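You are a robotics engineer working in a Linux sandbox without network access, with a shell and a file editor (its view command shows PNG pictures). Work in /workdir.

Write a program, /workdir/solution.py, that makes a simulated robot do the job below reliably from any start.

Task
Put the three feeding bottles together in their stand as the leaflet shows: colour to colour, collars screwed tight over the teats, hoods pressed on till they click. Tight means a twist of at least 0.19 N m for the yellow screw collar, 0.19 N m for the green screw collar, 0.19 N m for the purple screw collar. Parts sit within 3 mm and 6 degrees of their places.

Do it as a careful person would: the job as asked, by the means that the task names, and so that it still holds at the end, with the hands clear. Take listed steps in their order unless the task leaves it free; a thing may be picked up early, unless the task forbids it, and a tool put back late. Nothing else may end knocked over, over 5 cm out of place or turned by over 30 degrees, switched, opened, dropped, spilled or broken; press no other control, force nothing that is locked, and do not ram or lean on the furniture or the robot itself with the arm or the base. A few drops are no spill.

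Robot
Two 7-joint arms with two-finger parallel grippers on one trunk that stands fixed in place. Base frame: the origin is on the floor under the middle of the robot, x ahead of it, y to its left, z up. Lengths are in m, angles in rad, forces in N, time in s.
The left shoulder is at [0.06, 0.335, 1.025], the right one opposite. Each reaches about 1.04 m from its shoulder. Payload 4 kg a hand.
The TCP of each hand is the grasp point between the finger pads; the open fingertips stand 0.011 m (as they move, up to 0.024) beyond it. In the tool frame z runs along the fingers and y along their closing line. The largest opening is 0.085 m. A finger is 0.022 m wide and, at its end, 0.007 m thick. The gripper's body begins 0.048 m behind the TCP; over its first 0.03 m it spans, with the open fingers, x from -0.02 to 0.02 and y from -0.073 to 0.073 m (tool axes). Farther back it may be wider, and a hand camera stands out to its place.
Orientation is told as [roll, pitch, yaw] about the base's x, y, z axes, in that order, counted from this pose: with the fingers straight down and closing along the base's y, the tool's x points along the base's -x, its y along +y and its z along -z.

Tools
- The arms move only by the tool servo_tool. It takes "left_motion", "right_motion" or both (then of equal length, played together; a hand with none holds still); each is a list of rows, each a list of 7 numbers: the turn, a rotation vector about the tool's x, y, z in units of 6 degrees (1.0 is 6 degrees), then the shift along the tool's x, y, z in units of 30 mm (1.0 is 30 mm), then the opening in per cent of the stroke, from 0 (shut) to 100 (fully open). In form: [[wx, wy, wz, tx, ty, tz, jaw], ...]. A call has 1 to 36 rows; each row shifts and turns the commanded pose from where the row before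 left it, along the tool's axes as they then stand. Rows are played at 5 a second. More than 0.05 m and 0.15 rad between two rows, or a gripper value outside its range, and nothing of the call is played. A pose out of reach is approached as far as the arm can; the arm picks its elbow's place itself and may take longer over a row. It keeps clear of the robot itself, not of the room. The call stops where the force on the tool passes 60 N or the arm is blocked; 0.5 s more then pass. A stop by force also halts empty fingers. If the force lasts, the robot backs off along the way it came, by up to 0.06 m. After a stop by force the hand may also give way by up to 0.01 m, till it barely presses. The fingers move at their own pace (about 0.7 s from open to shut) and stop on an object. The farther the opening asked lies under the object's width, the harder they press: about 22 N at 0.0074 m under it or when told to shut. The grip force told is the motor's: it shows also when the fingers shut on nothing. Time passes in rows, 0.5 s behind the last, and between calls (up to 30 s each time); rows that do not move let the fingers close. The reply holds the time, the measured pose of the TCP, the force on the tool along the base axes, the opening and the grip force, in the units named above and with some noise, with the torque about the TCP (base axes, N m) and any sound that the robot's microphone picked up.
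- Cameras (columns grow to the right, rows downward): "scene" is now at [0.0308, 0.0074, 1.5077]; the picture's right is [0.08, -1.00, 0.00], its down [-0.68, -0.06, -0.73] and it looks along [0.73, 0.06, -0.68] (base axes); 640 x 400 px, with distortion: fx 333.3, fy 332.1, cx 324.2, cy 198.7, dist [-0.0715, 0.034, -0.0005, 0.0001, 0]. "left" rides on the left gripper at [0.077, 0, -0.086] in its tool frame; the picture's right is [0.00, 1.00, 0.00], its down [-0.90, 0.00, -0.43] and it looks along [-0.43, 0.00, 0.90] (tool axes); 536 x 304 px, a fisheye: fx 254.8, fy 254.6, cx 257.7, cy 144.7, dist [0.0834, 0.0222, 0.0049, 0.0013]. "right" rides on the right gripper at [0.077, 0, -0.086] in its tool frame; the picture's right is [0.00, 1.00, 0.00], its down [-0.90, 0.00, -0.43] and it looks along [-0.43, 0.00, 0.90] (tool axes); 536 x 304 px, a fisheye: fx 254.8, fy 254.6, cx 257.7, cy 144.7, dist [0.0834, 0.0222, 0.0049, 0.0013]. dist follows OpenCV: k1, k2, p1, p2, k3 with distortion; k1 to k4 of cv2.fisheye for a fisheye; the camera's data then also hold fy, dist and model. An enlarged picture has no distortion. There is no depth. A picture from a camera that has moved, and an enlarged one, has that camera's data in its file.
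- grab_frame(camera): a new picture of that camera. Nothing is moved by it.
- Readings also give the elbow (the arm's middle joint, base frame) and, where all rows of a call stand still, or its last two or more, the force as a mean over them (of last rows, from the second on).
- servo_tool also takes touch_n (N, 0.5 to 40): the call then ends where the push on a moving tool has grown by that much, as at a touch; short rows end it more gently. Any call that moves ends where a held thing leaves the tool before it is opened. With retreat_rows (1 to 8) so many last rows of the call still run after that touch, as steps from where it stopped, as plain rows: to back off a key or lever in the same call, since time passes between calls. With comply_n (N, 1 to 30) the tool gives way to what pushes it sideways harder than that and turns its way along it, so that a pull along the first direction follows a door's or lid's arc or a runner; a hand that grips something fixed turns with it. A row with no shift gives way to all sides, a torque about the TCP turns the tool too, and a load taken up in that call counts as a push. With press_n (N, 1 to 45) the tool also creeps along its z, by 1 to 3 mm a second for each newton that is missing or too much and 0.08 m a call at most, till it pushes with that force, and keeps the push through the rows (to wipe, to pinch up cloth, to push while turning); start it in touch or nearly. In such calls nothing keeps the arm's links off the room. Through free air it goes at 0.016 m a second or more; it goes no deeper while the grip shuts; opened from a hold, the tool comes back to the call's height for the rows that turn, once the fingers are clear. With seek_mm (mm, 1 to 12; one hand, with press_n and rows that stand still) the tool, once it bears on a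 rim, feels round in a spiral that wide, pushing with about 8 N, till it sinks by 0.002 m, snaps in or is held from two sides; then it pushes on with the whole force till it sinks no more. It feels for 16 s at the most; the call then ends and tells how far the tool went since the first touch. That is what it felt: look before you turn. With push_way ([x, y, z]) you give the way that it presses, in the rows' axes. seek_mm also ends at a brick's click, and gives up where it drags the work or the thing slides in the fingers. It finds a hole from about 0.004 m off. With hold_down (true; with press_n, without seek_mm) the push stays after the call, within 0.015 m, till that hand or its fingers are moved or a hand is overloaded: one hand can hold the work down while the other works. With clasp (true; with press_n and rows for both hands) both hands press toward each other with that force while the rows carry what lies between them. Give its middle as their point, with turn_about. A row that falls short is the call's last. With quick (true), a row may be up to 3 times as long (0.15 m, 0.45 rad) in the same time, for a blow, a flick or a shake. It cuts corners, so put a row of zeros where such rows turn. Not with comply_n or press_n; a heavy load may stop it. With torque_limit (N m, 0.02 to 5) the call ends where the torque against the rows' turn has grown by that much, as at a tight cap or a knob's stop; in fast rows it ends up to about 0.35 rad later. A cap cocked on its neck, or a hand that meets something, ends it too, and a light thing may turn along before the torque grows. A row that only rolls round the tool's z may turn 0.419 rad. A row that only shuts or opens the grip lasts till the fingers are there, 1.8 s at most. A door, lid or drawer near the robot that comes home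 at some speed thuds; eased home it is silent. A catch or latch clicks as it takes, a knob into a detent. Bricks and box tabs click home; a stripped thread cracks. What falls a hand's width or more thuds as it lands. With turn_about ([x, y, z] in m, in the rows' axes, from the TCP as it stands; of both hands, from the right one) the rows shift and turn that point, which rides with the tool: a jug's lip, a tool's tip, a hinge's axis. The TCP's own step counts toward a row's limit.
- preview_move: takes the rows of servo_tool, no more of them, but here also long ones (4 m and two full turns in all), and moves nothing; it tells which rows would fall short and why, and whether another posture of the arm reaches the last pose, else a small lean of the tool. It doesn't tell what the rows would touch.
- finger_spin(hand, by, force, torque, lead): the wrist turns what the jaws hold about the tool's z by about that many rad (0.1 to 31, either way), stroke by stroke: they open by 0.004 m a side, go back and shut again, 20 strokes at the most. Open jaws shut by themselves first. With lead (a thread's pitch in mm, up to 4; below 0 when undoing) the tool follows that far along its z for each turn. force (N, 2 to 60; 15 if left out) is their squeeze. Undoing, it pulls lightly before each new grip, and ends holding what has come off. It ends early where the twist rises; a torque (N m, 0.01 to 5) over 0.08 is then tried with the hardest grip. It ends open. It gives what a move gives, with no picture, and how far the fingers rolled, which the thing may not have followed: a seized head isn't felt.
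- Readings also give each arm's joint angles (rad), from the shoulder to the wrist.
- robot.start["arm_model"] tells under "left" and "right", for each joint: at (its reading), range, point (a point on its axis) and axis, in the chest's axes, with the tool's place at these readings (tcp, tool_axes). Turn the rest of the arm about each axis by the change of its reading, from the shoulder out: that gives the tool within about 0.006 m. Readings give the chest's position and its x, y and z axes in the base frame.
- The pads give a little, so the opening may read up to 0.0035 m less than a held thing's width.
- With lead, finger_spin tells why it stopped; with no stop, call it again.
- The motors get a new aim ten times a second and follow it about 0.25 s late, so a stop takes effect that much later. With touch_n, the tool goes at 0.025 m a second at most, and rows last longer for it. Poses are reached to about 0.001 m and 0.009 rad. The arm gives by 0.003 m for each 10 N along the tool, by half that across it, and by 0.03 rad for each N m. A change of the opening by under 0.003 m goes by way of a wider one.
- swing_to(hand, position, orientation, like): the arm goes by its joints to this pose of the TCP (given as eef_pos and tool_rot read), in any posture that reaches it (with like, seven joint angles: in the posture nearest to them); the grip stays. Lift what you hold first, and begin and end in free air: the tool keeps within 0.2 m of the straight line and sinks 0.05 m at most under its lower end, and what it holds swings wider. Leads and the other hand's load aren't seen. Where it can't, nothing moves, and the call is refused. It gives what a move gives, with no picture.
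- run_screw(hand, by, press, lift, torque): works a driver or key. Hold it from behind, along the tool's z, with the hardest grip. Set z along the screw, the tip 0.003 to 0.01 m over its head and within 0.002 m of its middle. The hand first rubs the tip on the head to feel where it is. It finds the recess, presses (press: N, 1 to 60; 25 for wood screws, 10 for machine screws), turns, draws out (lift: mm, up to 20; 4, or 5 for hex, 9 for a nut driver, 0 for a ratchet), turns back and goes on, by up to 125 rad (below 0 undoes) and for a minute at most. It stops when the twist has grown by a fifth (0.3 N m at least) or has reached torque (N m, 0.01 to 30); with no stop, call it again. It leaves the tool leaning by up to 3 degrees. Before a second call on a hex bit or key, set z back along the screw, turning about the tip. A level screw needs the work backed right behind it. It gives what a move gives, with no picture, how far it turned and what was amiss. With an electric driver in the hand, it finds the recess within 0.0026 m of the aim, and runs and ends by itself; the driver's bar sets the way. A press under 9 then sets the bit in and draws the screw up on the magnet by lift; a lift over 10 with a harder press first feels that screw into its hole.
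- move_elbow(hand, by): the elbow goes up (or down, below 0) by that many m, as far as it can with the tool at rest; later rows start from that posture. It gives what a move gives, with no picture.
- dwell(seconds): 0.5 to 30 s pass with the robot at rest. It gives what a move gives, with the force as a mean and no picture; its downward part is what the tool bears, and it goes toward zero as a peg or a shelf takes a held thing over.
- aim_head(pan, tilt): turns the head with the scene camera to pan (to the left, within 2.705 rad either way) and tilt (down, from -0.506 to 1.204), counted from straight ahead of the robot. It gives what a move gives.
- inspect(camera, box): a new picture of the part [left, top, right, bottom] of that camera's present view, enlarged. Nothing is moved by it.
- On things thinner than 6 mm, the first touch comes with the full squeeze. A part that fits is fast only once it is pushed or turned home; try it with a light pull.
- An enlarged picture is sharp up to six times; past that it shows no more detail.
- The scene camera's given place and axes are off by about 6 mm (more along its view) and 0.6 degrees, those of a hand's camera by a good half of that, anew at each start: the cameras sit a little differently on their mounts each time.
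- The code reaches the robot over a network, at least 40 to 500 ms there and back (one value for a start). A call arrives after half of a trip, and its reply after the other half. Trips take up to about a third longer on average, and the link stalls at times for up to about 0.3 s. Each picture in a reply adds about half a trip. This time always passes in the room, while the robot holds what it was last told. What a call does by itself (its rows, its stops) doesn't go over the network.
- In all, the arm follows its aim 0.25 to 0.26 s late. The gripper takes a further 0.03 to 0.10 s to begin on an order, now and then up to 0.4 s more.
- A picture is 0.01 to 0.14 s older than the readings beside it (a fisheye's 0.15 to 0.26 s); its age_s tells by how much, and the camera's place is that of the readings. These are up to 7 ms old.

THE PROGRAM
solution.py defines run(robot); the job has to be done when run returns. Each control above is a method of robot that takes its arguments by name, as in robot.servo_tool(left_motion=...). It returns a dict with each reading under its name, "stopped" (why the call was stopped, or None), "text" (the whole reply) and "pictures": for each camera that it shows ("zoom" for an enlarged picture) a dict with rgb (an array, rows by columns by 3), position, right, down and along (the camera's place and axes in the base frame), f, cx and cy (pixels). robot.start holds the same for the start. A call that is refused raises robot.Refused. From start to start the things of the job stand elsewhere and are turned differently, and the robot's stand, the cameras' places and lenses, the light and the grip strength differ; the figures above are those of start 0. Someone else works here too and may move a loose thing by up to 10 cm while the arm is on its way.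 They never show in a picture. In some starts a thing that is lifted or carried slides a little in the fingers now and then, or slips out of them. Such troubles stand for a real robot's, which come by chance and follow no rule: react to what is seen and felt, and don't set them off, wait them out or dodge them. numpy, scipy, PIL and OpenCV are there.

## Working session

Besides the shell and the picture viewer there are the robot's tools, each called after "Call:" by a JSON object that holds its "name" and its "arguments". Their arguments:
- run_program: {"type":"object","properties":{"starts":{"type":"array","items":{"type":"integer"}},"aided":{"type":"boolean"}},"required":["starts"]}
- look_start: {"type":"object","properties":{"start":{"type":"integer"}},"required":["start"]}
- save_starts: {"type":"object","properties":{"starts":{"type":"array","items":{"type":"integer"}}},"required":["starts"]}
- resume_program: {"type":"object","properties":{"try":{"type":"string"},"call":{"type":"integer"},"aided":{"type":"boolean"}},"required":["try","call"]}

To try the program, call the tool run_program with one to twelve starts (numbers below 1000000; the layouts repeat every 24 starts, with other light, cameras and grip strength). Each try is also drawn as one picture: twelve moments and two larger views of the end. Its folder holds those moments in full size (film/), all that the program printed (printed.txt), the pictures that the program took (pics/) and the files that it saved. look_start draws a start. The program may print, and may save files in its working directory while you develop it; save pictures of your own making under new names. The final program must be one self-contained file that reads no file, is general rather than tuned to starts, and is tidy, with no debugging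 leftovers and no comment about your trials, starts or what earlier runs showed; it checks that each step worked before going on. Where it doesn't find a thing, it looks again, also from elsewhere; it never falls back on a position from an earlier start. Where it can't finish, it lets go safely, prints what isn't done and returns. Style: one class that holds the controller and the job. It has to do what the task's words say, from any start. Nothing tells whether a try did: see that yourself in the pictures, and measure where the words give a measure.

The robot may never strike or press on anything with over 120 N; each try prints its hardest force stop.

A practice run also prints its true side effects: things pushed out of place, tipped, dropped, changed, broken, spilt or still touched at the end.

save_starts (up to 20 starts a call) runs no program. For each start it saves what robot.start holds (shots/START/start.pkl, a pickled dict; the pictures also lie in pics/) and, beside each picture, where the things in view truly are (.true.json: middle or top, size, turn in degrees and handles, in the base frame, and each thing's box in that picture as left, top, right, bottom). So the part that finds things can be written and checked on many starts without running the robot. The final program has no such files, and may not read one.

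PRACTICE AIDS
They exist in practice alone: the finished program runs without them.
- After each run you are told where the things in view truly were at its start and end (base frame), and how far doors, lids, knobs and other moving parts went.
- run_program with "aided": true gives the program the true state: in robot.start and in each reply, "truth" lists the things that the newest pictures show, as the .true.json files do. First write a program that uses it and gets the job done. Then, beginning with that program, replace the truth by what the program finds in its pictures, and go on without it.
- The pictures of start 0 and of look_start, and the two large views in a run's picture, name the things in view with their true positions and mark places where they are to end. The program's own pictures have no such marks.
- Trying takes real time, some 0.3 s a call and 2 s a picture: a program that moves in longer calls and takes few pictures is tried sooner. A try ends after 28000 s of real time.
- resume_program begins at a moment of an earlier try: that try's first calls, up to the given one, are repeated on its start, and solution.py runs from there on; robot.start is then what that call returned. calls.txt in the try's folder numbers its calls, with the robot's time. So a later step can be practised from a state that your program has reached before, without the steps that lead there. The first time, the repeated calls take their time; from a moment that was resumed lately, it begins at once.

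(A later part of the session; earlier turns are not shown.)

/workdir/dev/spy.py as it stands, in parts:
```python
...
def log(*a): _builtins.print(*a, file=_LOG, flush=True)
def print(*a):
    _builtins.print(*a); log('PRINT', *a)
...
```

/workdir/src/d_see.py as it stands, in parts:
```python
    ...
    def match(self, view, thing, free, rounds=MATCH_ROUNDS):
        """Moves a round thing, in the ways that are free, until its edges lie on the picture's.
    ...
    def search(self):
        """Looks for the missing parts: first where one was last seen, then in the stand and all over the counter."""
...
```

Call:
{"name": "run_program", "arguments": {"starts": [74,98,122,84,85,86,87,88], "aided": true}}

```text
start 74: the program ran to its end; ended at 1737 s after 764 calls; force stops 0; side effects: none; picture: runs/039_start74/film.png
truly, at the start (base frame, m): bottle stand middle [0.56, 0.09, 0.915], turned -90.0 degrees; yellow feeding bottle middle [0.489, 0.577, 0.954], turned -85.0 degrees; wide teat middle [0.497, 0.37, 0.926], turned -5.0 degrees; green feeding bottle middle [0.475, 0.101, 0.954], turned 93.0 degrees; wide teat middle [0.644, 0.229, 0.922], turned -106.0 degrees; purple feeding bottle middle [0.602, 0.468, 0.958], turned -70.0 degrees; wide teat middle [0.498, 0.303, 0.926], turned 171.0 degrees; yellow screw collar middle [0.54, -0.298, 0.914], turned -70.0 degrees; yellow bottle hood middle [0.625, -0.11, 0.927], turned 105.0 degrees; green screw collar middle [0.483, -0.111, 0.915], turned 0.0 degrees; green bottle hood middle [0.618, -0.205, 0.927], turned -90.0 degrees; purple screw collar middle [0.53, -0.204, 0.914], turned -90.0 degrees; purple bottle hood middle [0.618, -0.291, 0.927], turned -90.0 degrees;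 bottle tray middle [0.558, 0.382, 0.906], turned -90.0 degrees; collar tray middle [0.574, -0.205, 0.906], turned -90.0 degrees; clear feeding bottle middle [0.745, 0.31, 0.975], turned -90.0 degrees
truly, at the end (base frame, m): bottle stand middle [0.561, 0.09, 0.915], turned -90.0 degrees; yellow feeding bottle middle [0.561, 0.178, 0.962], turned -121.0 degrees; green feeding bottle middle [0.561, 0.091, 0.962], turned 77.0 degrees; purple feeding bottle middle [0.561, 0.001, 0.962], turned -168.0 degrees; yellow screw collar middle [0.561, 0.178, 1.014], turned -178.0 degrees; yellow bottle hood middle [0.561, 0.178, 1.04], turned 129.0 degrees; green screw collar middle [0.561, 0.091, 1.014], turned -162.0 degrees; green bottle hood middle [0.561, 0.091, 1.04], turned -10.0 degrees; purple screw collar middle [0.561, 0.001, 1.014], turned 116.0 degrees; purple bottle hood middle [0.561, 0.001, 1.04], turned -21.0 degrees; bottle leaflet middle [0.655, 0.786, 1.033], turned -94.0 degrees
truly, parts that move: formula water dispenser amount dial turns from 0 (shut) to 110 (open) degrees: 0 at the start, 0 to 0 on the way, 0 at the end; formula water dispenser start button slides from 0 (shut) to 3 (open) mm: -0 at the start, -0 to -0 on the way, -0 at the end; probe thermometer power button slides from 0 (shut) to 2 (open) mm: -0 at the start, -0 to -0 on the way, -0 at the end; soda maker gas button slides from 0 (shut) to 6 (open) mm: -0 at the start, -0 to -0 on the way, -0 at the end; steam steriliser lid turns from 0 (shut) to 88 (open) degrees: -0 at the start, -0 to -0 on the way, -0 at the end; steam steriliser start button slides from 0 (shut) to 3 (open) mm: -0 at the start, -0 to -0 on the way, -0 at the end
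Trouble: the green collar is caught on what it stands on.
All three bottles are together: collars tight, hoods clicked on.
clock 1737.0 troubles 1

start 98: the program ran to its end; ended at 1670 s after 802 calls; force stops 0; side effects: none; picture: runs/039_start98/film.png
truly, at the start (base frame, m): bottle stand middle [0.56, 0.09, 0.915], turned -90.0 degrees; yellow feeding bottle middle [0.489, 0.577, 0.954], turned -85.0 degrees; wide teat middle [0.497, 0.37, 0.926], turned -5.0 degrees; green feeding bottle middle [0.475, 0.101, 0.954], turned 93.0 degrees; wide teat middle [0.644, 0.229, 0.922], turned -106.0 degrees; purple feeding bottle middle [0.602, 0.468, 0.958], turned -70.0 degrees; wide teat middle [0.498, 0.303, 0.926], turned 171.0 degrees; yellow screw collar middle [0.54, -0.298, 0.914], turned -70.0 degrees; yellow bottle hood middle [0.625, -0.11, 0.927], turned 105.0 degrees; green screw collar middle [0.483, -0.111, 0.915], turned 0.0 degrees; green bottle hood middle [0.618, -0.205, 0.927], turned -90.0 degrees; purple screw collar middle [0.53, -0.204, 0.914], turned -90.0 degrees; purple bottle hood middle [0.618, -0.291, 0.927], turned -90.0 degrees; bottle tray middle [0.558, 0.382, 0.906], turned -90.0 degrees; collar tray middle [0.574, -0.205, 0.906], turned -90.0 degrees; probe thermometer middle [0.736, 0.096, 0.908], turned -84.0 degrees
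truly, at the end (base frame, m): bottle stand middle [0.561, 0.09, 0.915], turned -90.0 degrees; yellow feeding bottle middle [0.56, 0.177, 0.962], turned -121.0 degrees; green feeding bottle middle [0.56, 0.09, 0.962], turned 77.0 degrees; wide teat middle [0.562, 0.001, 1.034], turned 150.0 degrees; purple feeding bottle middle [0.562, 0.001, 0.962], turned -117.0 degrees; yellow screw collar middle [0.56, 0.177, 1.014], turned -129.0 degrees; yellow bottle hood middle [0.56, 0.177, 1.04], turned 107.0 degrees; green screw collar middle [0.56, 0.09, 1.014], turned -165.0 degrees; green bottle hood middle [0.56, 0.09, 1.04], turned 6.0 degrees; purple screw collar middle [0.562, 0.001, 1.014], turned 116.0 degrees; purple bottle hood middle [0.562, 0.001, 1.04], turned -1.0 degrees; bottle leaflet middle [0.655, 0.786, 1.033], turned -94.0 degrees
truly, parts that move: formula water dispenser amount dial turns from 0 (shut) to 110 (open) degrees: 0 at the start, 0 to 0 on the way, 0 at the end; formula water dispenser start button slides from 0 (shut) to 3 (open) mm: -0 at the start, -0 to -0 on the way, -0 at the end; probe thermometer power button slides from 0 (shut) to 2 (open) mm: -0 at the start, -0 to -0 on the way, -0 at the end; soda maker gas button slides from 0 (shut) to 6 (open) mm: -0 at the start, -0 to -0 on the way, -0 at the end; steam steriliser lid turns from 0 (shut) to 88 (open) degrees: -0 at the start, -0 to -0 on the way, -0 at the end; steam steriliser start button slides from 0 (shut) to 3 (open) mm: -0 at the start, -0 to -0 on the way, -0 at the end
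Trouble: the yellow collar is no longer where it was.
Trouble: the green collar is caught on what it stands on.
All three bottles are together: collars tight, hoods clicked on.
clock 1670.2 troubles 2

start 122: the program ran to its end; ended at 2496 s after 1166 calls; force stops 3, the hardest at 60 N; side effects: none; picture: runs/039_start122/film.png
truly, at the start (base frame, m): bottle stand middle [0.56, 0.09, 0.915], turned -90.0 degrees; yellow feeding bottle middle [0.489, 0.577, 0.954], turned -85.0 degrees; wide teat middle [0.497, 0.37, 0.926], turned -5.0 degrees; green feeding bottle middle [0.475, 0.101, 0.954], turned 93.0 degrees; wide teat middle [0.644, 0.229, 0.922], turned -106.0 degrees; purple feeding bottle middle [0.602, 0.468, 0.958], turned -70.0 degrees; wide teat middle [0.498, 0.303, 0.926], turned 171.0 degrees; yellow screw collar middle [0.54, -0.298, 0.914], turned -70.0 degrees; yellow bottle hood middle [0.625, -0.11, 0.927], turned 105.0 degrees; green screw collar middle [0.483, -0.111, 0.915], turned 0.0 degrees; green bottle hood middle [0.618, -0.205, 0.927], turned -90.0 degrees; purple screw collar middle [0.53, -0.204, 0.914], turned -90.0 degrees; purple bottle hood middle [0.618, -0.291, 0.927], turned -90.0 degrees; bottle tray middle [0.558, 0.382, 0.906], turned -90.0 degrees; collar tray middle [0.574, -0.205, 0.906], turned -90.0 degrees; clear feeding bottle middle [0.745, 0.31, 0.975], turned -90.0 degrees
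truly, at the end (base frame, m): bottle stand middle [0.56, 0.09, 0.915], turned -90.0 degrees; yellow feeding bottle middle [0.559, 0.178, 0.962], turned -121.0 degrees; wide teat middle [0.559, 0.178, 1.034], turned -27.0 degrees; green feeding bottle middle [0.56, 0.089, 0.962], turned 77.0 degrees; wide teat middle [0.561, 0.002, 1.034], turned -59.0 degrees; purple feeding bottle middle [0.56, 0.003, 0.962], turned -118.0 degrees; wide teat middle [0.56, 0.09, 1.034], turned -171.0 degrees; yellow screw collar middle [0.559, 0.178, 1.014], turned -162.0 degrees; yellow bottle hood middle [0.579, -0.105, 0.927], turned 131.0 degrees; green screw collar middle [0.56, 0.089, 1.014], turned -140.0 degrees; green bottle hood middle [0.56, 0.089, 1.04], turned 10.0 degrees; purple screw collar middle [0.56, 0.003, 1.014], turned 112.0 degrees; purple bottle hood middle [0.663, -0.262, 0.927], turned -62.0 degrees; bottle leaflet middle [0.655, 0.786, 1.033], turned -94.0 degrees
truly, parts that move: formula water dispenser amount dial turns from 0 (shut) to 110 (open) degrees: 0 at the start, 0 to 0 on the way, 0 at the end; formula water dispenser start button slides from 0 (shut) to 3 (open) mm: -0 at the start, -0 to -0 on the way, -0 at the end; probe thermometer power button slides from 0 (shut) to 2 (open) mm: -0 at the start, -0 to -0 on the way, -0 at the end; steam steriliser lid turns from 0 (shut) to 88 (open) degrees: -0 at the start, -0 to -0 on the way, -0 at the end; soda maker gas button slides from 0 (shut) to 6 (open) mm: -0 at the start, -0 to -0 on the way, -0 at the end; steam steriliser start button slides from 0 (shut) to 3 (open) mm: -0 at the start, -0 to -0 on the way, -0 at the end
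Trouble: the green collar is caught on what it stands on.
Trouble: the green collar slipped out of the fingers.
Trouble: the green collar is caught on what it stands on.
Trouble: the green collar slipped out of the fingers.
Trouble: the green collar is caught on what it stands on.
Trouble: the green collar slipped out of the fingers.
Trouble: the green collar is caught on what it stands on.
Trouble: the green collar slipped out of the fingers.
Trouble: the green collar is caught on what it stands on.
Trouble: the right hand was stopped on its way.
Trouble: the green collar is caught on what it stands on.
Trouble: the green collar slipped out of the fingers.
Trouble: the green collar is caught on what it stands on.
Trouble: the green collar slipped out of the fingers.
Trouble: the yellow hood is no longer where it was.
Trouble: the purple hood is no longer where it was.
Not done: yellow hood, purple hood.
clock 2495.9 troubles 16

start 84: the program ran to its end; ended at 2172 s after 1019 calls; force stops 0; side effects: none; picture: runs/039_start84/film.png
truly, at the start (base frame, m): bottle stand middle [0.659, 0.077, 0.915], turned -90.0 degrees; yellow feeding bottle middle [0.764, 0.22, 0.954], turned 173.0 degrees; wide teat middle [0.6, 0.34, 0.926], turned 143.0 degrees; green feeding bottle middle [0.7, 0.514, 0.958], turned -16.0 degrees; wide teat middle [0.589, 0.581, 0.922], turned -82.0 degrees; purple feeding bottle middle [0.689, 0.402, 0.958], turned 10.0 degrees; wide teat middle [0.561, 0.189, 0.922], turned 29.0 degrees; yellow screw collar middle [0.614, -0.288, 0.914], turned -90.0 degrees; yellow bottle hood middle [0.785, -0.243, 0.923], turned -83.0 degrees; green screw collar middle [0.614, -0.116, 0.914], turned -90.0 degrees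; green bottle hood middle [0.702, -0.202, 0.927], turned -90.0 degrees; purple screw collar middle [0.54, 0.061, 0.91], turned 58.0 degrees; purple bottle hood middle [0.702, -0.288, 0.927], turned -90.0 degrees; bottle tray middle [0.66, 0.417, 0.906], turned -98.0 degrees
truly, at the end (base frame, m): bottle stand middle [0.659, 0.076, 0.915], turned -90.0 degrees; yellow feeding bottle middle [0.659, 0.165, 0.962], turned 167.0 degrees; wide teat middle [0.659, 0.165, 1.034], turned 99.0 degrees; green feeding bottle middle [0.659, 0.076, 0.962], turned -105.0 degrees; purple feeding bottle middle [0.66, -0.012, 0.962], turned -46.0 degrees; yellow screw collar middle [0.659, 0.165, 1.014], turned 85.0 degrees; yellow bottle hood middle [0.659, 0.165, 1.04], turned 3.0 degrees; green screw collar middle [0.66, 0.076, 1.014], turned 81.0 degrees; green bottle hood middle [0.66, 0.076, 1.04], turned -5.0 degrees; purple screw collar middle [0.66, -0.012, 1.014], turned -107.0 degrees; purple bottle hood middle [0.66, -0.012, 1.04], turned -66.0 degrees
truly, parts that move: formula water dispenser amount dial turns from 0 (shut) to 110 (open) degrees: 0 at the start, 0 to 0 on the way, 0 at the end; probe thermometer power button slides from 0 (shut) to 2 (open) mm: -0 at the start, -0 to -0 on the way, -0 at the end; formula water dispenser start button slides from 0 (shut) to 3 (open) mm: -0 at the start, -0 to -0 on the way, -0 at the end; steam steriliser lid turns from 0 (shut) to 88 (open) degrees: -0 at the start, -0 to -0 on the way, -0 at the end
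Trouble: the yellow collar slipped out of the fingers.
Trouble: the yellow collar has moved.
Trouble: the yellow collar is no longer where it was.
Trouble: the yellow collar is no longer where it was.
Trouble: a finger came down on something beside the yellow collar.
All three bottles are together: collars tight, hoods clicked on.
clock 2171.8 troubles 8

start 85: the program ran to its end; ended at 1381 s after 672 calls; force stops 0; side effects: none; picture: runs/039_start85/film.png
truly, at the start (base frame, m): bottle stand middle [0.66, 0.14, 0.915], turned -90.0 degrees; yellow feeding bottle middle [0.781, 0.522, 0.954], turned -92.0 degrees; wide teat middle [0.706, 0.416, 0.926], turned 143.0 degrees; green feeding bottle middle [0.702, 0.346, 0.958], turned -90.0 degrees; wide teat middle [0.593, 0.337, 0.926], turned -33.0 degrees; purple feeding bottle middle [0.646, 0.506, 0.958], turned 48.0 degrees; wide teat middle [0.748, 0.263, 0.922], turned 165.0 degrees; yellow screw collar middle [0.781, -0.186, 0.91], turned 93.0 degrees; yellow bottle hood middle [0.658, -0.057, 0.927], turned 71.0 degrees; green screw collar middle [0.564, 0.074, 0.91], turned -170.0 degrees; green bottle hood middle [0.702, -0.152, 0.927], turned -90.0 degrees; purple screw collar middle [0.617, -0.225, 0.914], turned -67.0 degrees; purple bottle hood middle [0.702, -0.238, 0.927], turned -90.0 degrees; orange half middle [0.78, -0.462, 0.922], turned -90.0 degrees; fruit plate middle [0.78, -0.425, 0.908], turned -90.0 degrees; orange half middle [0.78, -0.388, 0.922], turned -90.0 degrees
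truly, at the end (base frame, m): bottle stand middle [0.661, 0.141, 0.915], turned -90.0 degrees; yellow feeding bottle middle [0.66, 0.23, 0.962], turned -136.0 degrees; wide teat middle [0.662, 0.142, 1.034], turned 119.0 degrees; green feeding bottle middle [0.662, 0.141, 0.962], turned -118.0 degrees; wide teat middle [0.663, 0.054, 1.034], turned -78.0 degrees; purple feeding bottle middle [0.662, 0.054, 0.962], turned -33.0 degrees; wide teat middle [0.661, 0.23, 1.034], turned -159.0 degrees; yellow screw collar middle [0.66, 0.23, 1.014], turned -31.0 degrees; yellow bottle hood middle [0.66, 0.23, 1.04], turned 95.0 degrees; green screw collar middle [0.662, 0.141, 1.014], turned -57.0 degrees; green bottle hood middle [0.662, 0.141, 1.04], turned -17.0 degrees; purple screw collar middle [0.662, 0.054, 1.014], turned 120.0 degrees; purple bottle hood middle [0.662, 0.054, 1.04], turned -46.0 degrees
truly, parts that move: formula water dispenser amount dial turns from 0 (shut) to 110 (open) degrees: 0 at the start, 0 to 0 on the way, 0 at the end; probe thermometer power button slides from 0 (shut) to 2 (open) mm: -0 at the start, -0 to -0 on the way, -0 at the end
All three bottles are together: collars tight, hoods clicked on.
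clock 1381.2 troubles 0

start 86: the program ran to its end; ended at 1253 s after 640 calls; force stops 0; side effects: none; picture: runs/039_start86/film.png
truly, at the start (base frame, m): bottle stand middle [0.56, 0.14, 0.915], turned -90.0 degrees; yellow feeding bottle middle [0.608, 0.428, 0.958], turned -113.0 degrees; wide teat middle [0.675, 0.347, 0.922], turned -173.0 degrees; green feeding bottle middle [0.604, 0.342, 0.958], turned -93.0 degrees; wide teat middle [0.509, 0.488, 0.926], turned 128.0 degrees; purple feeding bottle middle [0.612, 0.514, 0.958], turned -73.0 degrees; wide teat middle [0.666, 0.166, 0.922], turned -93.0 degrees; yellow screw collar middle [0.522, -0.233, 0.914], turned -87.0 degrees; yellow bottle hood middle [0.466, 0.218, 0.923], turned -167.0 degrees; green screw collar middle [0.513, -0.061, 0.914], turned -87.0 degrees; green bottle hood middle [0.623, -0.146, 0.927], turned -46.0 degrees; purple screw collar middle [0.518, -0.147, 0.914], turned -87.0 degrees; purple bottle hood middle [0.61, -0.228, 0.927], turned -87.0 degrees; collar tray middle [0.562, -0.145, 0.906], turned -87.0 degrees; squeezed orange peel middle [0.735, -0.1, 0.913], turned -90.0 degrees; dishwasher program dial middle [0.533, -0.236, 0.777], turned to 0.0 degrees (shut 0.0, open 240.0)
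truly, at the end (base frame, m): bottle stand middle [0.56, 0.139, 0.915], turned -90.0 degrees; yellow feeding bottle middle [0.56, 0.228, 0.962], turned 179.0 degrees; green feeding bottle middle [0.561, 0.14, 0.962], turned -95.0 degrees; wide teat middle [0.561, 0.14, 1.034], turned 87.0 degrees; purple feeding bottle middle [0.56, 0.052, 0.962], turned -153.0 degrees; yellow screw collar middle [0.56, 0.228, 1.014], turned 138.0 degrees; yellow bottle hood middle [0.56, 0.228, 1.04], turned -163.0 degrees; green screw collar middle [0.561, 0.14, 1.014], turned 99.0 degrees; green bottle hood middle [0.561, 0.14, 1.04], turned -36.0 degrees; purple screw collar middle [0.56, 0.052, 1.014], turned 94.0 degrees; purple bottle hood middle [0.56, 0.052, 1.04], turned -30.0 degrees; bottle leaflet middle [0.626, 0.814, 1.033], turned -88.0 degrees; bottle tray middle [0.564, 0.43, 0.906], turned -93.0 degrees
truly, parts that move: dishwasher program dial turns from 0 (shut) to 240 (open) degrees: 0 at the start, 0 to 0 on the way, 0 at the end; formula water dispenser amount dial turns from 0 (shut) to 110 (open) degrees: 0 at the start, 0 to 0 on the way, 0 at the end; formula water dispenser start button slides from 0 (shut) to 3 (open) mm: -0 at the start, -0 to -0 on the way, -0 at the end; probe thermometer power button slides from 0 (shut) to 2 (open) mm: -0 at the start, -0 to -0 on the way, -0 at the end; steam steriliser start button slides from 0 (shut) to 3 (open) mm: -0 at the start, -0 to -0 on the way, -0 at the end; cutlery unit top drawer slides from 0 (shut) to 400 (open) mm: 0 at the start, 0 to 0 on the way, 0 at the end; soda maker gas button slides from 0 (shut) to 6 (open) mm: -0 at the start, -0 to -0 on the way, -0 at the end
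All three bottles are together: collars tight, hoods clicked on.
clock 1252.8 troubles 0

start 87: the program ran to its end; ended at 1491 s after 642 calls; force stops 0; side effects: none; picture: runs/039_start87/film.png
truly, at the start (base frame, m): bottle stand middle [0.61, 0.09, 0.915], turned -90.0 degrees; yellow feeding bottle middle [0.712, 0.17, 0.954], turned -15.0 degrees; wide teat middle [0.544, 0.447, 0.926], turned -177.0 degrees; green feeding bottle middle [0.516, 0.038, 0.954], turned 107.0 degrees; wide teat middle [0.552, 0.359, 0.926], turned -160.0 degrees; purple feeding bottle middle [0.733, 0.422, 0.954], turned -20.0 degrees; wide teat middle [0.648, 0.349, 0.926], turned 64.0 degrees; yellow screw collar middle [0.564, -0.288, 0.914], turned -90.0 degrees; yellow bottle hood middle [0.642, -0.101, 0.927], turned 154.0 degrees; green screw collar middle [0.564, -0.116, 0.914], turned -90.0 degrees; green bottle hood middle [0.652, -0.202, 0.927], turned -90.0 degrees; purple screw collar middle [0.564, -0.202, 0.914], turned -90.0 degrees; purple bottle hood middle [0.652, -0.288, 0.927], turned -90.0 degrees; bottle tray middle [0.608, 0.382, 0.906], turned -90.0 degrees; collar tray middle [0.608, -0.202, 0.906], turned -90.0 degrees; probe thermometer middle [0.786, 0.096, 0.908], turned -84.0 degrees
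truly, at the end (base frame, m): bottle stand middle [0.61, 0.091, 0.915], turned -90.0 degrees; yellow feeding bottle middle [0.609, 0.18, 0.962], turned -43.0 degrees; wide teat middle [0.611, 0.003, 1.034], turned 111.0 degrees; green feeding bottle middle [0.61, 0.092, 0.962], turned 87.0 degrees; wide teat middle [0.61, 0.092, 1.034], turned 173.0 degrees; purple feeding bottle middle [0.611, 0.003, 0.962], turned -68.0 degrees; wide teat middle [0.609, 0.179, 1.034], turned 49.0 degrees; yellow screw collar middle [0.609, 0.18, 1.014], turned 90.0 degrees; yellow bottle hood middle [0.609, 0.18, 1.04], turned 165.0 degrees; green screw collar middle [0.61, 0.092, 1.014], turned 86.0 degrees; green bottle hood middle [0.61, 0.092, 1.04], turned -5.0 degrees; purple screw collar middle [0.611, 0.003, 1.014], turned 93.0 degrees; purple bottle hood middle [0.611, 0.003, 1.04], turned -24.0 degrees; bottle leaflet middle [0.662, 0.772, 1.033], turned -90.0 degrees
truly, parts that move: formula water dispenser amount dial turns from 0 (shut) to 110 (open) degrees: 0 at the start, 0 to 0 on the way, 0 at the end; formula water dispenser start button slides from 0 (shut) to 3 (open) mm: -0 at the start, -0 to -0 on the way, -0 at the end; probe thermometer power button slides from 0 (shut) to 2 (open) mm: -0 at the start, -0 to -0 on the way, -0 at the end; dishwasher program dial turns from 0 (shut) to 240 (open) degrees: 0 at the start, 0 to 0 on the way, 0 at the end
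All three bottles are together: collars tight, hoods clicked on.
clock 1490.2 troubles 0

start 88: the program ran to its end; ended at 1510 s after 801 calls; force stops 0; side effects: fb purple hood on the floor; picture: runs/039_start88/film.png
truly, at the start (base frame, m): bottle stand middle [0.61, 0.14, 0.915], turned -90.0 degrees; yellow feeding bottle middle [0.565, 0.436, 0.958], turned 71.0 degrees; wide teat middle [0.726, 0.547, 0.922], turned 38.0 degrees; green feeding bottle middle [0.646, 0.357, 0.958], turned -91.0 degrees; wide teat middle [0.717, 0.268, 0.922], turned 75.0 degrees; purple feeding bottle middle [0.625, 0.539, 0.958], turned -11.0 degrees; wide teat middle [0.717, 0.177, 0.922], turned -32.0 degrees; yellow screw collar middle [0.564, -0.238, 0.914], turned -90.0 degrees; yellow bottle hood middle [0.512, 0.039, 0.923], turned -41.0 degrees; green screw collar middle [0.713, 0.056, 0.91], turned -97.0 degrees; green bottle hood middle [0.652, -0.152, 0.927], turned -90.0 degrees; purple screw collar middle [0.733, -0.207, 0.91], turned -178.0 degrees; purple bottle hood middle [0.57, -0.107, 0.927], turned 157.0 degrees; collar tray middle [0.608, -0.152, 0.906], turned -90.0 degrees; squeezed orange peel middle [0.785, -0.1, 0.913], turned -90.0 degrees; bottle tray middle [0.603, 0.443, 0.906], turned -91.0 degrees
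truly, at the end (base frame, m): bottle stand middle [0.611, 0.141, 0.915], turned -90.0 degrees; yellow feeding bottle middle [0.61, 0.23, 0.962], turned 18.0 degrees; wide teat middle [0.611, 0.053, 1.034], turned -15.0 degrees; green feeding bottle middle [0.61, 0.141, 0.962], turned -139.0 degrees; purple feeding bottle middle [0.61, 0.053, 0.962], turned -87.0 degrees; yellow screw collar middle [0.61, 0.23, 1.014], turned 113.0 degrees; yellow bottle hood middle [0.61, 0.23, 1.04], turned -49.0 degrees; green screw collar middle [0.61, 0.141, 1.014], turned 86.0 degrees; green bottle hood middle [0.61, 0.141, 1.04], turned -58.0 degrees; purple screw collar middle [0.61, 0.053, 1.014], turned 50.0 degrees; purple bottle hood middle [0.449, -0.218, 0.027], turned -31.0 degrees
truly, parts that move: formula water dispenser amount dial turns from 0 (shut) to 110 (open) degrees: 0 at the start, 0 to 0 on the way, 0 at the end; formula water dispenser start button slides from 0 (shut) to 3 (open) mm: -0 at the start, -0 to -0 on the way, -0 at the end; probe thermometer power button slides from 0 (shut) to 2 (open) mm: -0 at the start, -0 to -0 on the way, -0 at the end; steam steriliser start button slides from 0 (shut) to 3 (open) mm: -0 at the start, -0 to -0 on the way, -0 at the end
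Trouble: the left hand did not get where it was sent.
Trouble: the green bottle is no longer where it was.
Trouble: the purple hood slipped out of the fingers.
Not done: purple hood.
clock 1510.1 troubles 3
```

```bash
cd /workdir; grep -n "PRINT\|EASING\|WEIGH collar" runs/039_start122/log.txt | cut -c1-170; cat dev/L.py
```

```text
473:NOTE WEIGH collar 3 mean -0.20
518:NOTE WEIGH collar 2 mean -0.65
593:NOTE WEIGH collar 17 mean 1.01
598:PRINT Trouble: the green collar is caught on what it stands on.
613:NOTE EASING left cost 25.9 press [ 0.506  -0.1979  0.9297  1.1809  0.6283]
649:PRINT Trouble: the green collar slipped out of the fingers.
785:NOTE WEIGH collar 12 mean 1.12
790:PRINT Trouble: the green collar is caught on what it stands on.
806:NOTE EASING left cost 25.4 press [ 0.5077 -0.1981  0.9297  1.1793  0.6283]
830:PRINT Trouble: the green collar slipped out of the fingers.
949:NOTE WEIGH collar 7 mean 1.36
954:PRINT Trouble: the green collar is caught on what it stands on.
970:NOTE EASING left cost 26.4 press [ 0.5061 -0.1996  0.9297  1.1772  0.6283]
991:PRINT Trouble: the green collar slipped out of the fingers.
1047:NOTE WEIGH collar 6 mean 1.62
1052:PRINT Trouble: the green collar is caught on what it stands on.
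1068:NOTE EASING left cost 30.1 press [ 0.5243 -0.2035  0.9297  1.1581  0.6283]
1089:PRINT Trouble: the green collar slipped out of the fingers.
1142:NOTE WEIGH collar 8 mean 1.32
1147:PRINT Trouble: the green collar is caught on what it stands on.
1163:NOTE EASING left cost 30.7 press [ 0.5233 -0.2038  0.9297  1.1581  0.6283]
1189:PRINT Trouble: the right hand was stopped on its way.
1245:NOTE WEIGH collar 4 mean 1.72
1250:PRINT Trouble: the green collar is caught on what it stands on.
1266:NOTE EASING left cost 30.5 press [ 0.5018 -0.2321  0.9297  1.1116  0.6283]
1287:PRINT Trouble: the green collar slipped out of the fingers.
1392:NOTE WEIGH collar 26 mean 0.94
1397:PRINT Trouble: the green collar is caught on what it stands on.
1413:NOTE EASING left cost 30.5 press [ 0.5017 -0.2346  0.9297  1.1064  0.6283]
1440:PRINT Trouble: the green collar slipped out of the fingers.
1501:NOTE WEIGH collar 4 mean 0.18
1718:PRINT Trouble: the yellow hood is no longer where it was.
1788:PRINT Trouble: the purple hood is no longer where it was.
1790:PRINT Not done: yellow hood, purple hood.
1791:PRINT clock 2495.9 troubles 16
import sys,re,glob
"""L.py run [from to] : compact log"""
run=sys.argv[1]; a,b=(int(sys.argv[2]),int(sys.argv[3])) if len(sys.argv)>3 else (0,10**9); opts=sys.argv[4] if len(sys.argv)>4 else ''
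n=0
for l in open(f'/workdir/runs/{run}/log.txt'):
    m=re.match(r'#(\d+)',l); n=int(m[1]) if m else n
    if not a<=n<=b: continue
    if 'q' not in opts: l=re.sub(r' q \[[^\]]*\]','',l)
    if 't' not in opts: l=re.sub(r' T \[[^\]]*\]','',l)
    if 'f' not in opts: l=re.sub(r' F \[[^\]]*\]','',l)
    l=l.replace(', ',' ').replace('servo ','').replace("'",''); l=re.sub(r'(?<![0-9])0\.','.',l); l=re.sub(r'\|\d+\]',']',l); l=re.sub(r' +',' ',l)
    print(l.rstrip()[:260])
```

```bash
cd /workdir; n=$(grep -n "purple hood slipped" runs/039_start88/log.txt | head -1 | cut -d: -f1); sed -n "$((n-22)),$((n+3))p" runs/039_start88/log.txt | sed 's/ q \[[^]]*\]//; s/ T \[[^]]*\]//' | cut -c1-260
```

```text
NOTE settle z 0.0043 scores 0.44 0.29 0.44
NOTE LOCATE purple hood moved [0.4 0.4 0.1] tilt 0.0 level True score 0.44 | ERR [-0.6  0.3 -0.6] tilt 0
NOTE PICK purple hood right cost 0.5 pick [ 0.5648 -0.1088  0.9309  0.4213  0.3142] put [0.6057 0.0507 1.0439 0.6153 0.3142]
#611 [1167.1|2941] servo r n=2 [0.5654, -0.1085, 1.1188] h23.9 l17.6 r-0.2 F [0.5, 0.0, -0.9] o 0.0708 g 0.1   
#612 [1173.6|2949] servo r n=10 [0.5637, -0.1114, 0.9844] h24.2 l18.1 r0.3 F [0.4, 0.4, 0.4] o 0.0708 g 0.0 {'touch_n': 4}  
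#613 inspect {'camera': 'right', 'box': [164, 82, 343, 261]}
NOTE LOCATE purple hood moved [-0.1 -0.0  0.3] tilt 0.0 level True score 0.48 | ERR [-0.8  0.3 -0.2] tilt 0
#614 [1176.3|2955] servo r n=6 [0.5667, -0.1103, 0.9415] h24.2 l18.0 r0.3 F [0.1, -0.2, 0.2] o 0.0708 g 0.0 {'touch_n': 4}  
#615 [1177.6|2956] servo r n=3 [0.5644, -0.1094, 0.931] h24.2 l18.1 r0.3 F [0.6, 0.3, 0.1] o 0.0708 g 0.1 {'touch_n': 4}  
#616 [1179.3|2959] servo r n=1 [0.5645, -0.1094, 0.9312] h24.2 l18.1 r0.3 F [0.6, 0.3, 0.6] o 0.0562 g 32.2   
#617 inspect {'camera': 'right', 'box': [138, 83, 375, 304]}
NOTE GRIP hood FIRST still [ 0.0 -0.1  0.0] 0.41 slid [ 0.3 -0.1 -0.5] turned [-0.3  0.9 -0.1 ] 0.50 | ERR [-1.   0.3  0.1] tilt 0
#618 [1180.7|2964] servo r n=2 [0.5634, -0.1089, 0.9426] h24.2 l18.0 r0.3 F [-1.4, 0.7, -1.1] o 0.0562 g 32.1   
#619 [1181.8|2966] dwell l n=0 [0.3409, 0.6332, 1.2203] h29.9 l0.4 r-0.1 F [0.2, 0.2, 0.6] o 0.0688 g 0.1 {'seconds': 0.5}  
#619 [1181.8|2966] dwell r n=0 [0.5636, -0.1091, 0.9427] h24.2 l18.1 r0.3 F [0.5, -0.5, 0.0] o 0.0562 g 32.6 {'seconds': 0.5}  
#620 [1182.8|2968] dwell l n=0 [0.3409, 0.6332, 1.2203] h29.9 l0.4 r-0.1 F [-0.6, -0.6, 0.2] o 0.0688 g 0.0 {'seconds': 0.5}  
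#620 [1182.8|2968] dwell r n=0 [0.5636, -0.1091, 0.9426] h24.2 l18.1 r0.3 F [-0.4, -1.0, 0.3] o 0.0562 g 32.7 {'seconds': 0.5}  
#621 [1184.0|2970] dwell l n=0 [0.3409, 0.6332, 1.2203] h29.9 l0.4 r-0.1 F [0.1, 0.4, -0.7] o 0.0688 g 0.0 {'seconds': 0.5}  
#621 [1184.0|2970] dwell r n=0 [0.5636, -0.1091, 0.9427] h24.2 l18.1 r0.3 F [-0.9, -0.4, 0.3] o 0.0562 g 33.1 {'seconds': 0.5}  
NOTE WEIGH hood 3 mean -0.20
#622 [1185.0|2972] servo r n=2 [0.5657, -0.1069, 0.952] h24.2 l18.1 r0.3 F [0.2, -0.3, -0.1] o 0.0562 g 32.5   
#623 [1189.6|2982] servo r n=16 [0.5635, -0.1088, 1.1204] h24.3 l18.1 r-0.2 F [0.3, -0.7, 0.9] o 0.0002 g 26.7  stopped in row 16 (right hand): the held thing left the tool; the commanded pose is now th ['heard: thud, thud, thud']
PRINT Trouble: the purple hood slipped out of the fingers.
#624 [1190.6|2984] servo r n=1 [0.5635, -0.1088, 1.1204] h24.3 l18.1 r-0.2 F [-0.6, 0.9, 0.3] o 0.0119 g 0.0   
#625 [1193.2|2989] servo r n=9 [0.4989, -0.2477, 1.1801] h64.1 l35.1 r0.0 F [-0.4, -0.3, 0.9] o 0.085 g 0.0   
#626 grab_frame {'camera': 'right'}
```

```bash
cd /workdir; cat > dev/slips.py <<'E'
import re,glob,numpy as np
for d in sorted(glob.glob('runs/0[23][0-9]_*')):
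    if int(d[5:8])<22: continue
    try: L=open(d+'/log.txt').read().split('\n')
    except: continue
    for i,l in enumerate(L):
        m=re.match(r'PRINT Trouble: the (.*) slipped out',l)
        if not m: continue
        if any('EASING' in x for x in L[max(0,i-70):i]): continue
        prev=[x for x in L[max(0,i-6):i] if x.startswith('#') and '] ' in x and ' n=' in x][-1]
        p=np.array(re.search(r'n=\d+ \[([^\]]*)\]',prev)[1].split(','),float)
        found=[x for x in L[i:] if x.startswith('NOTE FOUND '+m[1])]
        t=re.search(r'tilt (\S+)$',found[0])[1] if found and 'tilt' in found[0] else None
        k=L.index(found[0],i) if found else None
        rec=[x for x in L[i:k] if x.startswith('NOTE recognise') and '->' in x] if found else []
        q=np.array(re.search(r'-> \w+ \[([^\]]*)\]',rec[-1])[1].split(),float) if rec else None
        print(d[5:],m[1].ljust(14),p.round(2),'->',None if q is None else q.round(2),'d',None if q is None else round(float(np.hypot(*(q-p)[:2])),2),'tilt',t,'NOTDONE' if any('Not done' in x for x in L) else '')
E
python3 dev/slips.py; ls -d runs/0[23][0-9]_* | awk -F'[/_]' '$2>=22' | wc -l
```

```text
023_start7 teat           [0.52 0.33 1.12] -> None d None tilt None NOTDONE
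026_start30 teat           [0.63 0.42 1.12] -> None d None tilt None NOTDONE
026_start36 teat           [0.59 0.34 1.12] -> None d None tilt None NOTDONE
030_start31 teat           [0.56 0.31 1.12] -> [0.56 0.36 0.9 ] d 0.05 tilt 0 
030_start36 teat           [0.59 0.58 1.06] -> [0.59 0.58 0.9 ] d 0.0 tilt 13 
030_start46 teat           [0.59 0.35 1.12] -> [0.58 0.4  0.9 ] d 0.05 tilt 0 NOTDONE
030_start46 green hood     [ 0.66 -0.14  1.08] -> [0.84 0.02 0.93] d 0.24 tilt 101 NOTDONE
037_start52 green hood     [ 0.68 -0.15  1.12] -> [ 0.7  -0.33  0.95] d 0.18 tilt 180 
039_start84 yellow collar  [ 0.63 -0.06  1.12] -> [0.82 0.15 0.92] d 0.28 tilt 0 
039_start88 purple hood    [ 0.56 -0.11  1.12] -> None d None tilt None NOTDONE
118
```

```bash
cd /workdir; sed -n '613,650p;1163,1192p' runs/039_start122/log.txt | sed 's/ q \[[^]]*\]//; s/ T \[[^]]*\]//; s/, /,/g' | grep -v inspect | cut -c1-215
```

```text
NOTE EASING left cost 25.9 press [ 0.506  -0.1979  0.9297  1.1809  0.6283]
#383 [631.8|1543] servo r n=18 [0.5085,-0.2003,1.1223] h67.6 l36.3 r0.1 F [0.5,0.8,1.0] o 0.0 g 18.1   
#384 [639.8|1565] servo r n=11 [0.5056,-0.1967,0.9419] h67.6 l35.9 r-0.4 F [0.9,0.1,-0.3] o 0.0 g 17.4 {'touch_n': 4}  
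#385 [642.1|1572] servo r n=11 [0.5046,-0.1978,0.9298] h67.5 l35.9 r-0.3 F [0.8,-0.7,0.1] o 0.0 g 17.4 {'touch_n': 3} stopped in row 9 (right hand): the force on the tool changed by as much as was asked; the  
#386 [644.7|1586] servo r n=10 [0.5045,-0.1978,0.9295] h67.8 l36.6 r0.3 F [-8.4,-2.7,40.6] o 0.0 g 12.3 {'press_n': 40,'hold_down': True,'push_way': [-0.588,0.0,0.809]}  
#387 [648.3|1601] servo l n=15 [0.4819,-0.108,0.9288] h-46.5 l18.1 r-0.1 F [4.5,-2.3,-7.0] o 0.0556 g 22.0   
NOTE GRIP collar still [0.2 0.3 0.1] 0.51 slid [0.3 0.2 0.0] turned [0.0 0.1 0.0] 0.51 | ERR [-0.  -0.2  0.3] tilt 0
#389 [652.5|1625] servo l n=15 [0.4819,-0.108,0.929] h-46.5 l17.8 r-0.1 F [4.5,-2.4,-10.1] o 0.0556 g 22.0   
NOTE GRIP collar still [0.2 0.3 0.2] 0.50 slid [0.4 0.2 0.0] turned [0.1 0.4 0.0] 0.52 | ERR [-0.1 -0.2  0.5] tilt 0
#391 [656.7|1648] servo l n=15 [0.4818,-0.1076,0.9293] h-46.5 l17.7 r-0.1 F [6.9,-4.7,-16.2] o 0.0556 g 21.6   
NOTE GRIP collar still [0.1 0.3 0.2] 0.49 slid [0.2  0.2 0.2] turned [0.2 0.4 0.0] 0.52 | ERR [-0.2  0.2  0.7] tilt 0
#393 [660.5|1668] servo l n=13 [0.4814,-0.1073,0.9307] h-46.5 l17.4 r-0.1 F [6.1,-3.3,-17.2] o 0.0556 g 21.7   
NOTE GRIP collar SLID still [0.2 0.1 1.4] 0.47 slid [0.5 0.1 1.3] turned [0.0 0.7 0.0] 0.52 | ERR [-0.2 -0.   0.9] tilt 0
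#395 [664.3|1689] servo l n=13 [0.4812,-0.1066,0.9325] h-46.5 l17.3 r-0.1 F [6.4,-4.7,-19.3] o 0.0556 g 21.0   
NOTE GRIP collar SLID still [-0.0  0.1  1.7] 0.46 slid [0.2 0.0 1.8] turned [0.1 1.0 0.0] 0.52 | ERR [-0.2  0.3 -0.1] tilt 0
#397 [668.0|1709] servo l n=12 [0.4808,-0.1062,0.9331] h-46.4 l17.3 r-0.1 F [6.8,-3.4,-20.8] o 0.0556 g 22.2   
NOTE GRIP collar still [ 0.1  -0.0  0.5] 0.46 slid [ 0.5 -0.0  0.4] turned [0.1 1.0 0.0] 0.52 | ERR [-0.6 -0.3  0.5] tilt 0
#399 [671.4|1733] servo l n=11 [0.4807,-0.1059,0.934] h-46.5 l17.2 r0.0 F [5.6,-3.2,-20.0] o 0.0556 g 21.5   
NOTE GRIP collar SLID still [0.2 0.1 1.1] 0.44 slid [0.6 0.0 0.9] turned [0.3 1.3 0.1] 0.52 | ERR [-0.3 -0.6  0.7] tilt 0
#401 [675.0|1758] servo l n=12 [0.4807,-0.1058,0.9343] h-46.5 l17.2 r0.0 F [4.7,-3.6,-20.2] o 0.0556 g 21.1   
NOTE GRIP collar still [-0.0  0.0   0.0] 0.52 slid [ 0.0  0.0 -0.0] turned [0.0 0.0 0.0] 0.52 | ERR [-0.3 -0.5  1. ] tilt 0
#403 [678.4|1782] servo l n=11 [0.4805,-0.1057,0.9367] h-46.5 l17.2 r-0.1 F [4.1,-2.3,-17.9] o 0.0556 g 21.2   
NOTE GRIP collar SLID still [-0.2 -0.2  2.0] 0.52 slid [-0.2 -0.1  2.1] turned [-0.2 -0.0 -0.0] 0.52 | ERR [-0.  -0.5  0.4] tilt 0
#405 [680.8|1801] servo l n=13 [0.4792,-0.1078,0.9554] h-46.6 l18.5 r0.1 F [0.5,1.2,0.2] o 0.0 g 12.9  stopped in row 6 (left hand): the held thing left the tool; the commanded pose is now the  
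#406 [682.2|1807] servo r n=4 [0.5051,-0.1976,0.9394] h67.7 l35.7 r-0.3 F [-0.1,0.4,0.4] o 0.0 g 17.8   
#407 [684.7|1812] servo r n=10 [0.5048,-0.1974,1.1196] h67.7 l35.8 r0.4 F [0.1,0.4,-0.3] o 0.0 g 18.1   
#408 [689.7|1822] servo r n=18 [0.3406,-0.6302,1.2238] h-30.1 l0.0 r0.0 F [-0.2,-0.5,0.6] o 0.0 g 17.6   
PRINT Trouble: the green collar slipped out of the fingers.
#409 [690.6|1825] servo l n=1 [0.4805,-0.1079,0.9541] h-46.6 l18.4 r0.1 F [-0.2,-0.6,0.2] o 0.012 g 0.1   
NOTE EASING left cost 30.7 press [ 0.5233 -0.2038  0.9297  1.1581  0.6283]
#728 [1471.0|3863] servo r n=18 [0.5214,-0.2049,1.1171] h66.1 l36.1 r0.1 F [-0.3,0.5,0.3] o 0.0 g 18.0   ['stops so far: 1,the hardest at 60 N']
#729 [1479.0|3886] servo r n=11 [0.5233,-0.2035,0.9434] h66.5 l36.1 r0.1 F [0.3,1.0,-0.1] o 0.0 g 17.9 {'touch_n': 4}  ['stops so far: 1,the hardest at 60 N']
#730 [1481.4|3896] servo r n=11 [0.5234,-0.204,0.9297] h66.7 l36.1 r0.0 F [0.3,0.1,0.2] o 0.0 g 12.3 {'touch_n': 3} stopped in row 9 (right hand): the force on the tool changed by as much as was asked; the  ['stops 
#731 [1484.0|3911] servo r n=10 [0.5231,-0.2043,0.9293] h66.8 l37.1 r0.5 F [-9.4,-2.3,39.2] o 0.0 g 11.9 {'press_n': 40,'hold_down': True,'push_way': [-0.588,0.0,0.809]}  ['stops so far: 1,the hardest at 60 N']
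#732 [1487.6|3929] servo l n=15 [0.4694,-0.1299,0.9347] h-48.6 l24.2 r-0.1 F [3.1,-2.0,-4.9] o 0.0559 g 21.9   ['stops so far: 1,the hardest at 60 N']
NOTE GRIP collar still [ 0.0  0.0 -0.0] 0.54 slid [ 0.1 -0.0 -0.0] turned [0.1 0.3 0.0 ] 0.55 | ERR [-0.4  0.1  0.9] tilt 1
#734 [1491.8|3953] servo l n=15 [0.4694,-0.1298,0.935] h-48.6 l24.0 r-0.1 F [4.4,-3.1,-9.6] o 0.0559 g 21.5   ['stops so far: 1,the hardest at 60 N']
NOTE GRIP collar still [ 0.0 -0.1  0.3] 0.54 slid [ 0.1 -0.2   0.3 ] turned [0.2 0.4 0.0] 0.56 | ERR [-0.4  0.2  0.2] tilt 0
#736 [1496.1|3980] servo l n=15 [0.4699,-0.1291,0.9354] h-48.7 l23.8 r-0.1 F [5.7,-5.8,-14.7] o 0.0559 g 21.5   ['stops so far: 1,the hardest at 60 N']
NOTE GRIP collar still [-0.2  0.0  0.3] 0.50 slid [ 0.0 -0.0  0.3] turned [0.3 0.8 0.1] 0.55 | ERR [ 0.1 -0.   0.6] tilt 1
#738 [1500.2|4012] servo l n=14 [0.4696,-0.1307,0.9501] h-48.6 l24.3 r0.0 F [0.4,0.5,10.9] o 0.0468 g 19.8  stopped in row 14 (right hand): the force on the tool passed its limit at 60 N (the readin ['stops so far: 
NOTE GRIP collar SLID still [ 1.7 -1.0 -1.7] 0.14 slid [-2.6 -0.3 15.3] turned [1.3 0.9 0.6] 0.56 | ERR [-0.7 -0.5  0.2] tilt 2
#740 [1504.5|4040] servo l n=15 [0.4693,-0.129,0.9499] h-48.6 l23.8 r-0.3 F [-0.3,-0.1,7.5] o 0.0463 g 21.1   ['stops so far: 2,the hardest at 60 N']
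NOTE GRIP collar still [0.6 0.1 0.2] 0.55 slid [0.6 0.3 0.3] turned [-0.5  0.1  -0.2] 0.56 | ERR [-1.   0.4 -0. ] tilt 1
#742 [1508.7|4070] servo l n=15 [0.4691,-0.128,0.9502] h-48.7 l23.6 r-0.3 F [-0.8,-1.0,2.8] o 0.0458 g 20.8   ['stops so far: 2,the hardest at 60 N']
NOTE GRIP collar still [0.4 0.1 0.3] 0.54 slid [0.5 0.3 0.4 ] turned [-0.7  0.2 -0.3] 0.57 | ERR [-0.3  0.5  1.2] tilt 1
#744 [1511.5|4088] servo l n=15 [0.4712,-0.1272,0.956] h-48.5 l23.7 r-0.2 F [0.8,-1.0,1.4] o 0.0 g 17.6  stopped in row 8 (left hand): the held thing left the tool; the commanded pose is now the  ['stops so far: 2,t
#745 [1512.9|4093] servo r n=4 [0.5252,-0.2029,0.9595] h66.9 l37.2 r0.4 F [1.3,-0.2,-0.7] o 0.0 g 18.1   ['stops so far: 2,the hardest at 60 N']
#746 [1515.5|4103] servo r n=9 [0.5245,-0.203,1.1172] h66.7 l37.2 r0.1 F [0.3,-0.6,-0.5] o 0.0 g 18.2  stopped in row 9 (left hand): the force on the tool passed its limit at 60 N (the readings ['stops so far: 3,the
PRINT Trouble: the right hand was stopped on its way.
#747 [1516.5|4107] servo l n=1 [0.4711,-0.1269,0.9561] h-48.5 l23.6 r-0.2 F [0.8,0.9,1.1] o 0.0118 g 0.0   ['stops so far: 3,the hardest at 60 N']
#748 [1517.8|4110] servo l n=4 [0.471,-0.1277,0.9868] h-48.5 l23.7 r-0.2 F [-0.6,0.1,-0.4] o 0.0118 g 0.1   ['stops so far: 3,the hardest at 60 N']
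#749 [1519.8|4115] servo l n=7 [0.4708,-0.1275,1.12] h-48.6 l23.6 r-0.2 F [-0.6,-0.5,0.5] o 0.0118 g 0.1   ['stops so far: 3,the hardest at 60 N']
```

```bash
cd /workdir; for r in 030 031 032 033 034 035 036 037 038 039; do n=$(ls -d runs/${r}_* | wc -l); echo "$r tries $n; slips $(cat runs/${r}_*/printed.txt | grep -c 'slipped') in $(grep -l slipped runs/${r}_*/printed.txt | wc -l); moved $(cat runs/${r}_*/printed.txt | grep -c 'no longer')"; done; grep -H slipped runs/03[1-7]*/printed.txt | sed 's/runs.//; s/.printed.txt:Trouble: the//; s/slipped.*//' | tr '\n' ';'
```

```text
030 tries 12; slips 4 in 3; moved 1
031 tries 1; slips 0 in 0; moved 0
032 tries 1; slips 0 in 0; moved 0
033 tries 2; slips 0 in 0; moved 0
034 tries 2; slips 4 in 2; moved 0
035 tries 4; slips 0 in 0; moved 0
036 tries 12; slips 1 in 1; moved 5
037 tries 12; slips 2 in 2; moved 5
038 tries 12; slips 9 in 7; moved 4
039 tries 8; slips 8 in 3; moved 6
034_start2/printed.txt:    raise RuntimeError(f"the {named(held.part)} ;034_start2/printed.txt:RuntimeError: the green collar ;034_start26/printed.txt:    raise RuntimeError(f"the {named(held.part)} ;034_start26/printed.txt:RuntimeError: the green collar ;036_start26 green collar ;037_start50 green collar ;037_start52 green hood ;
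```

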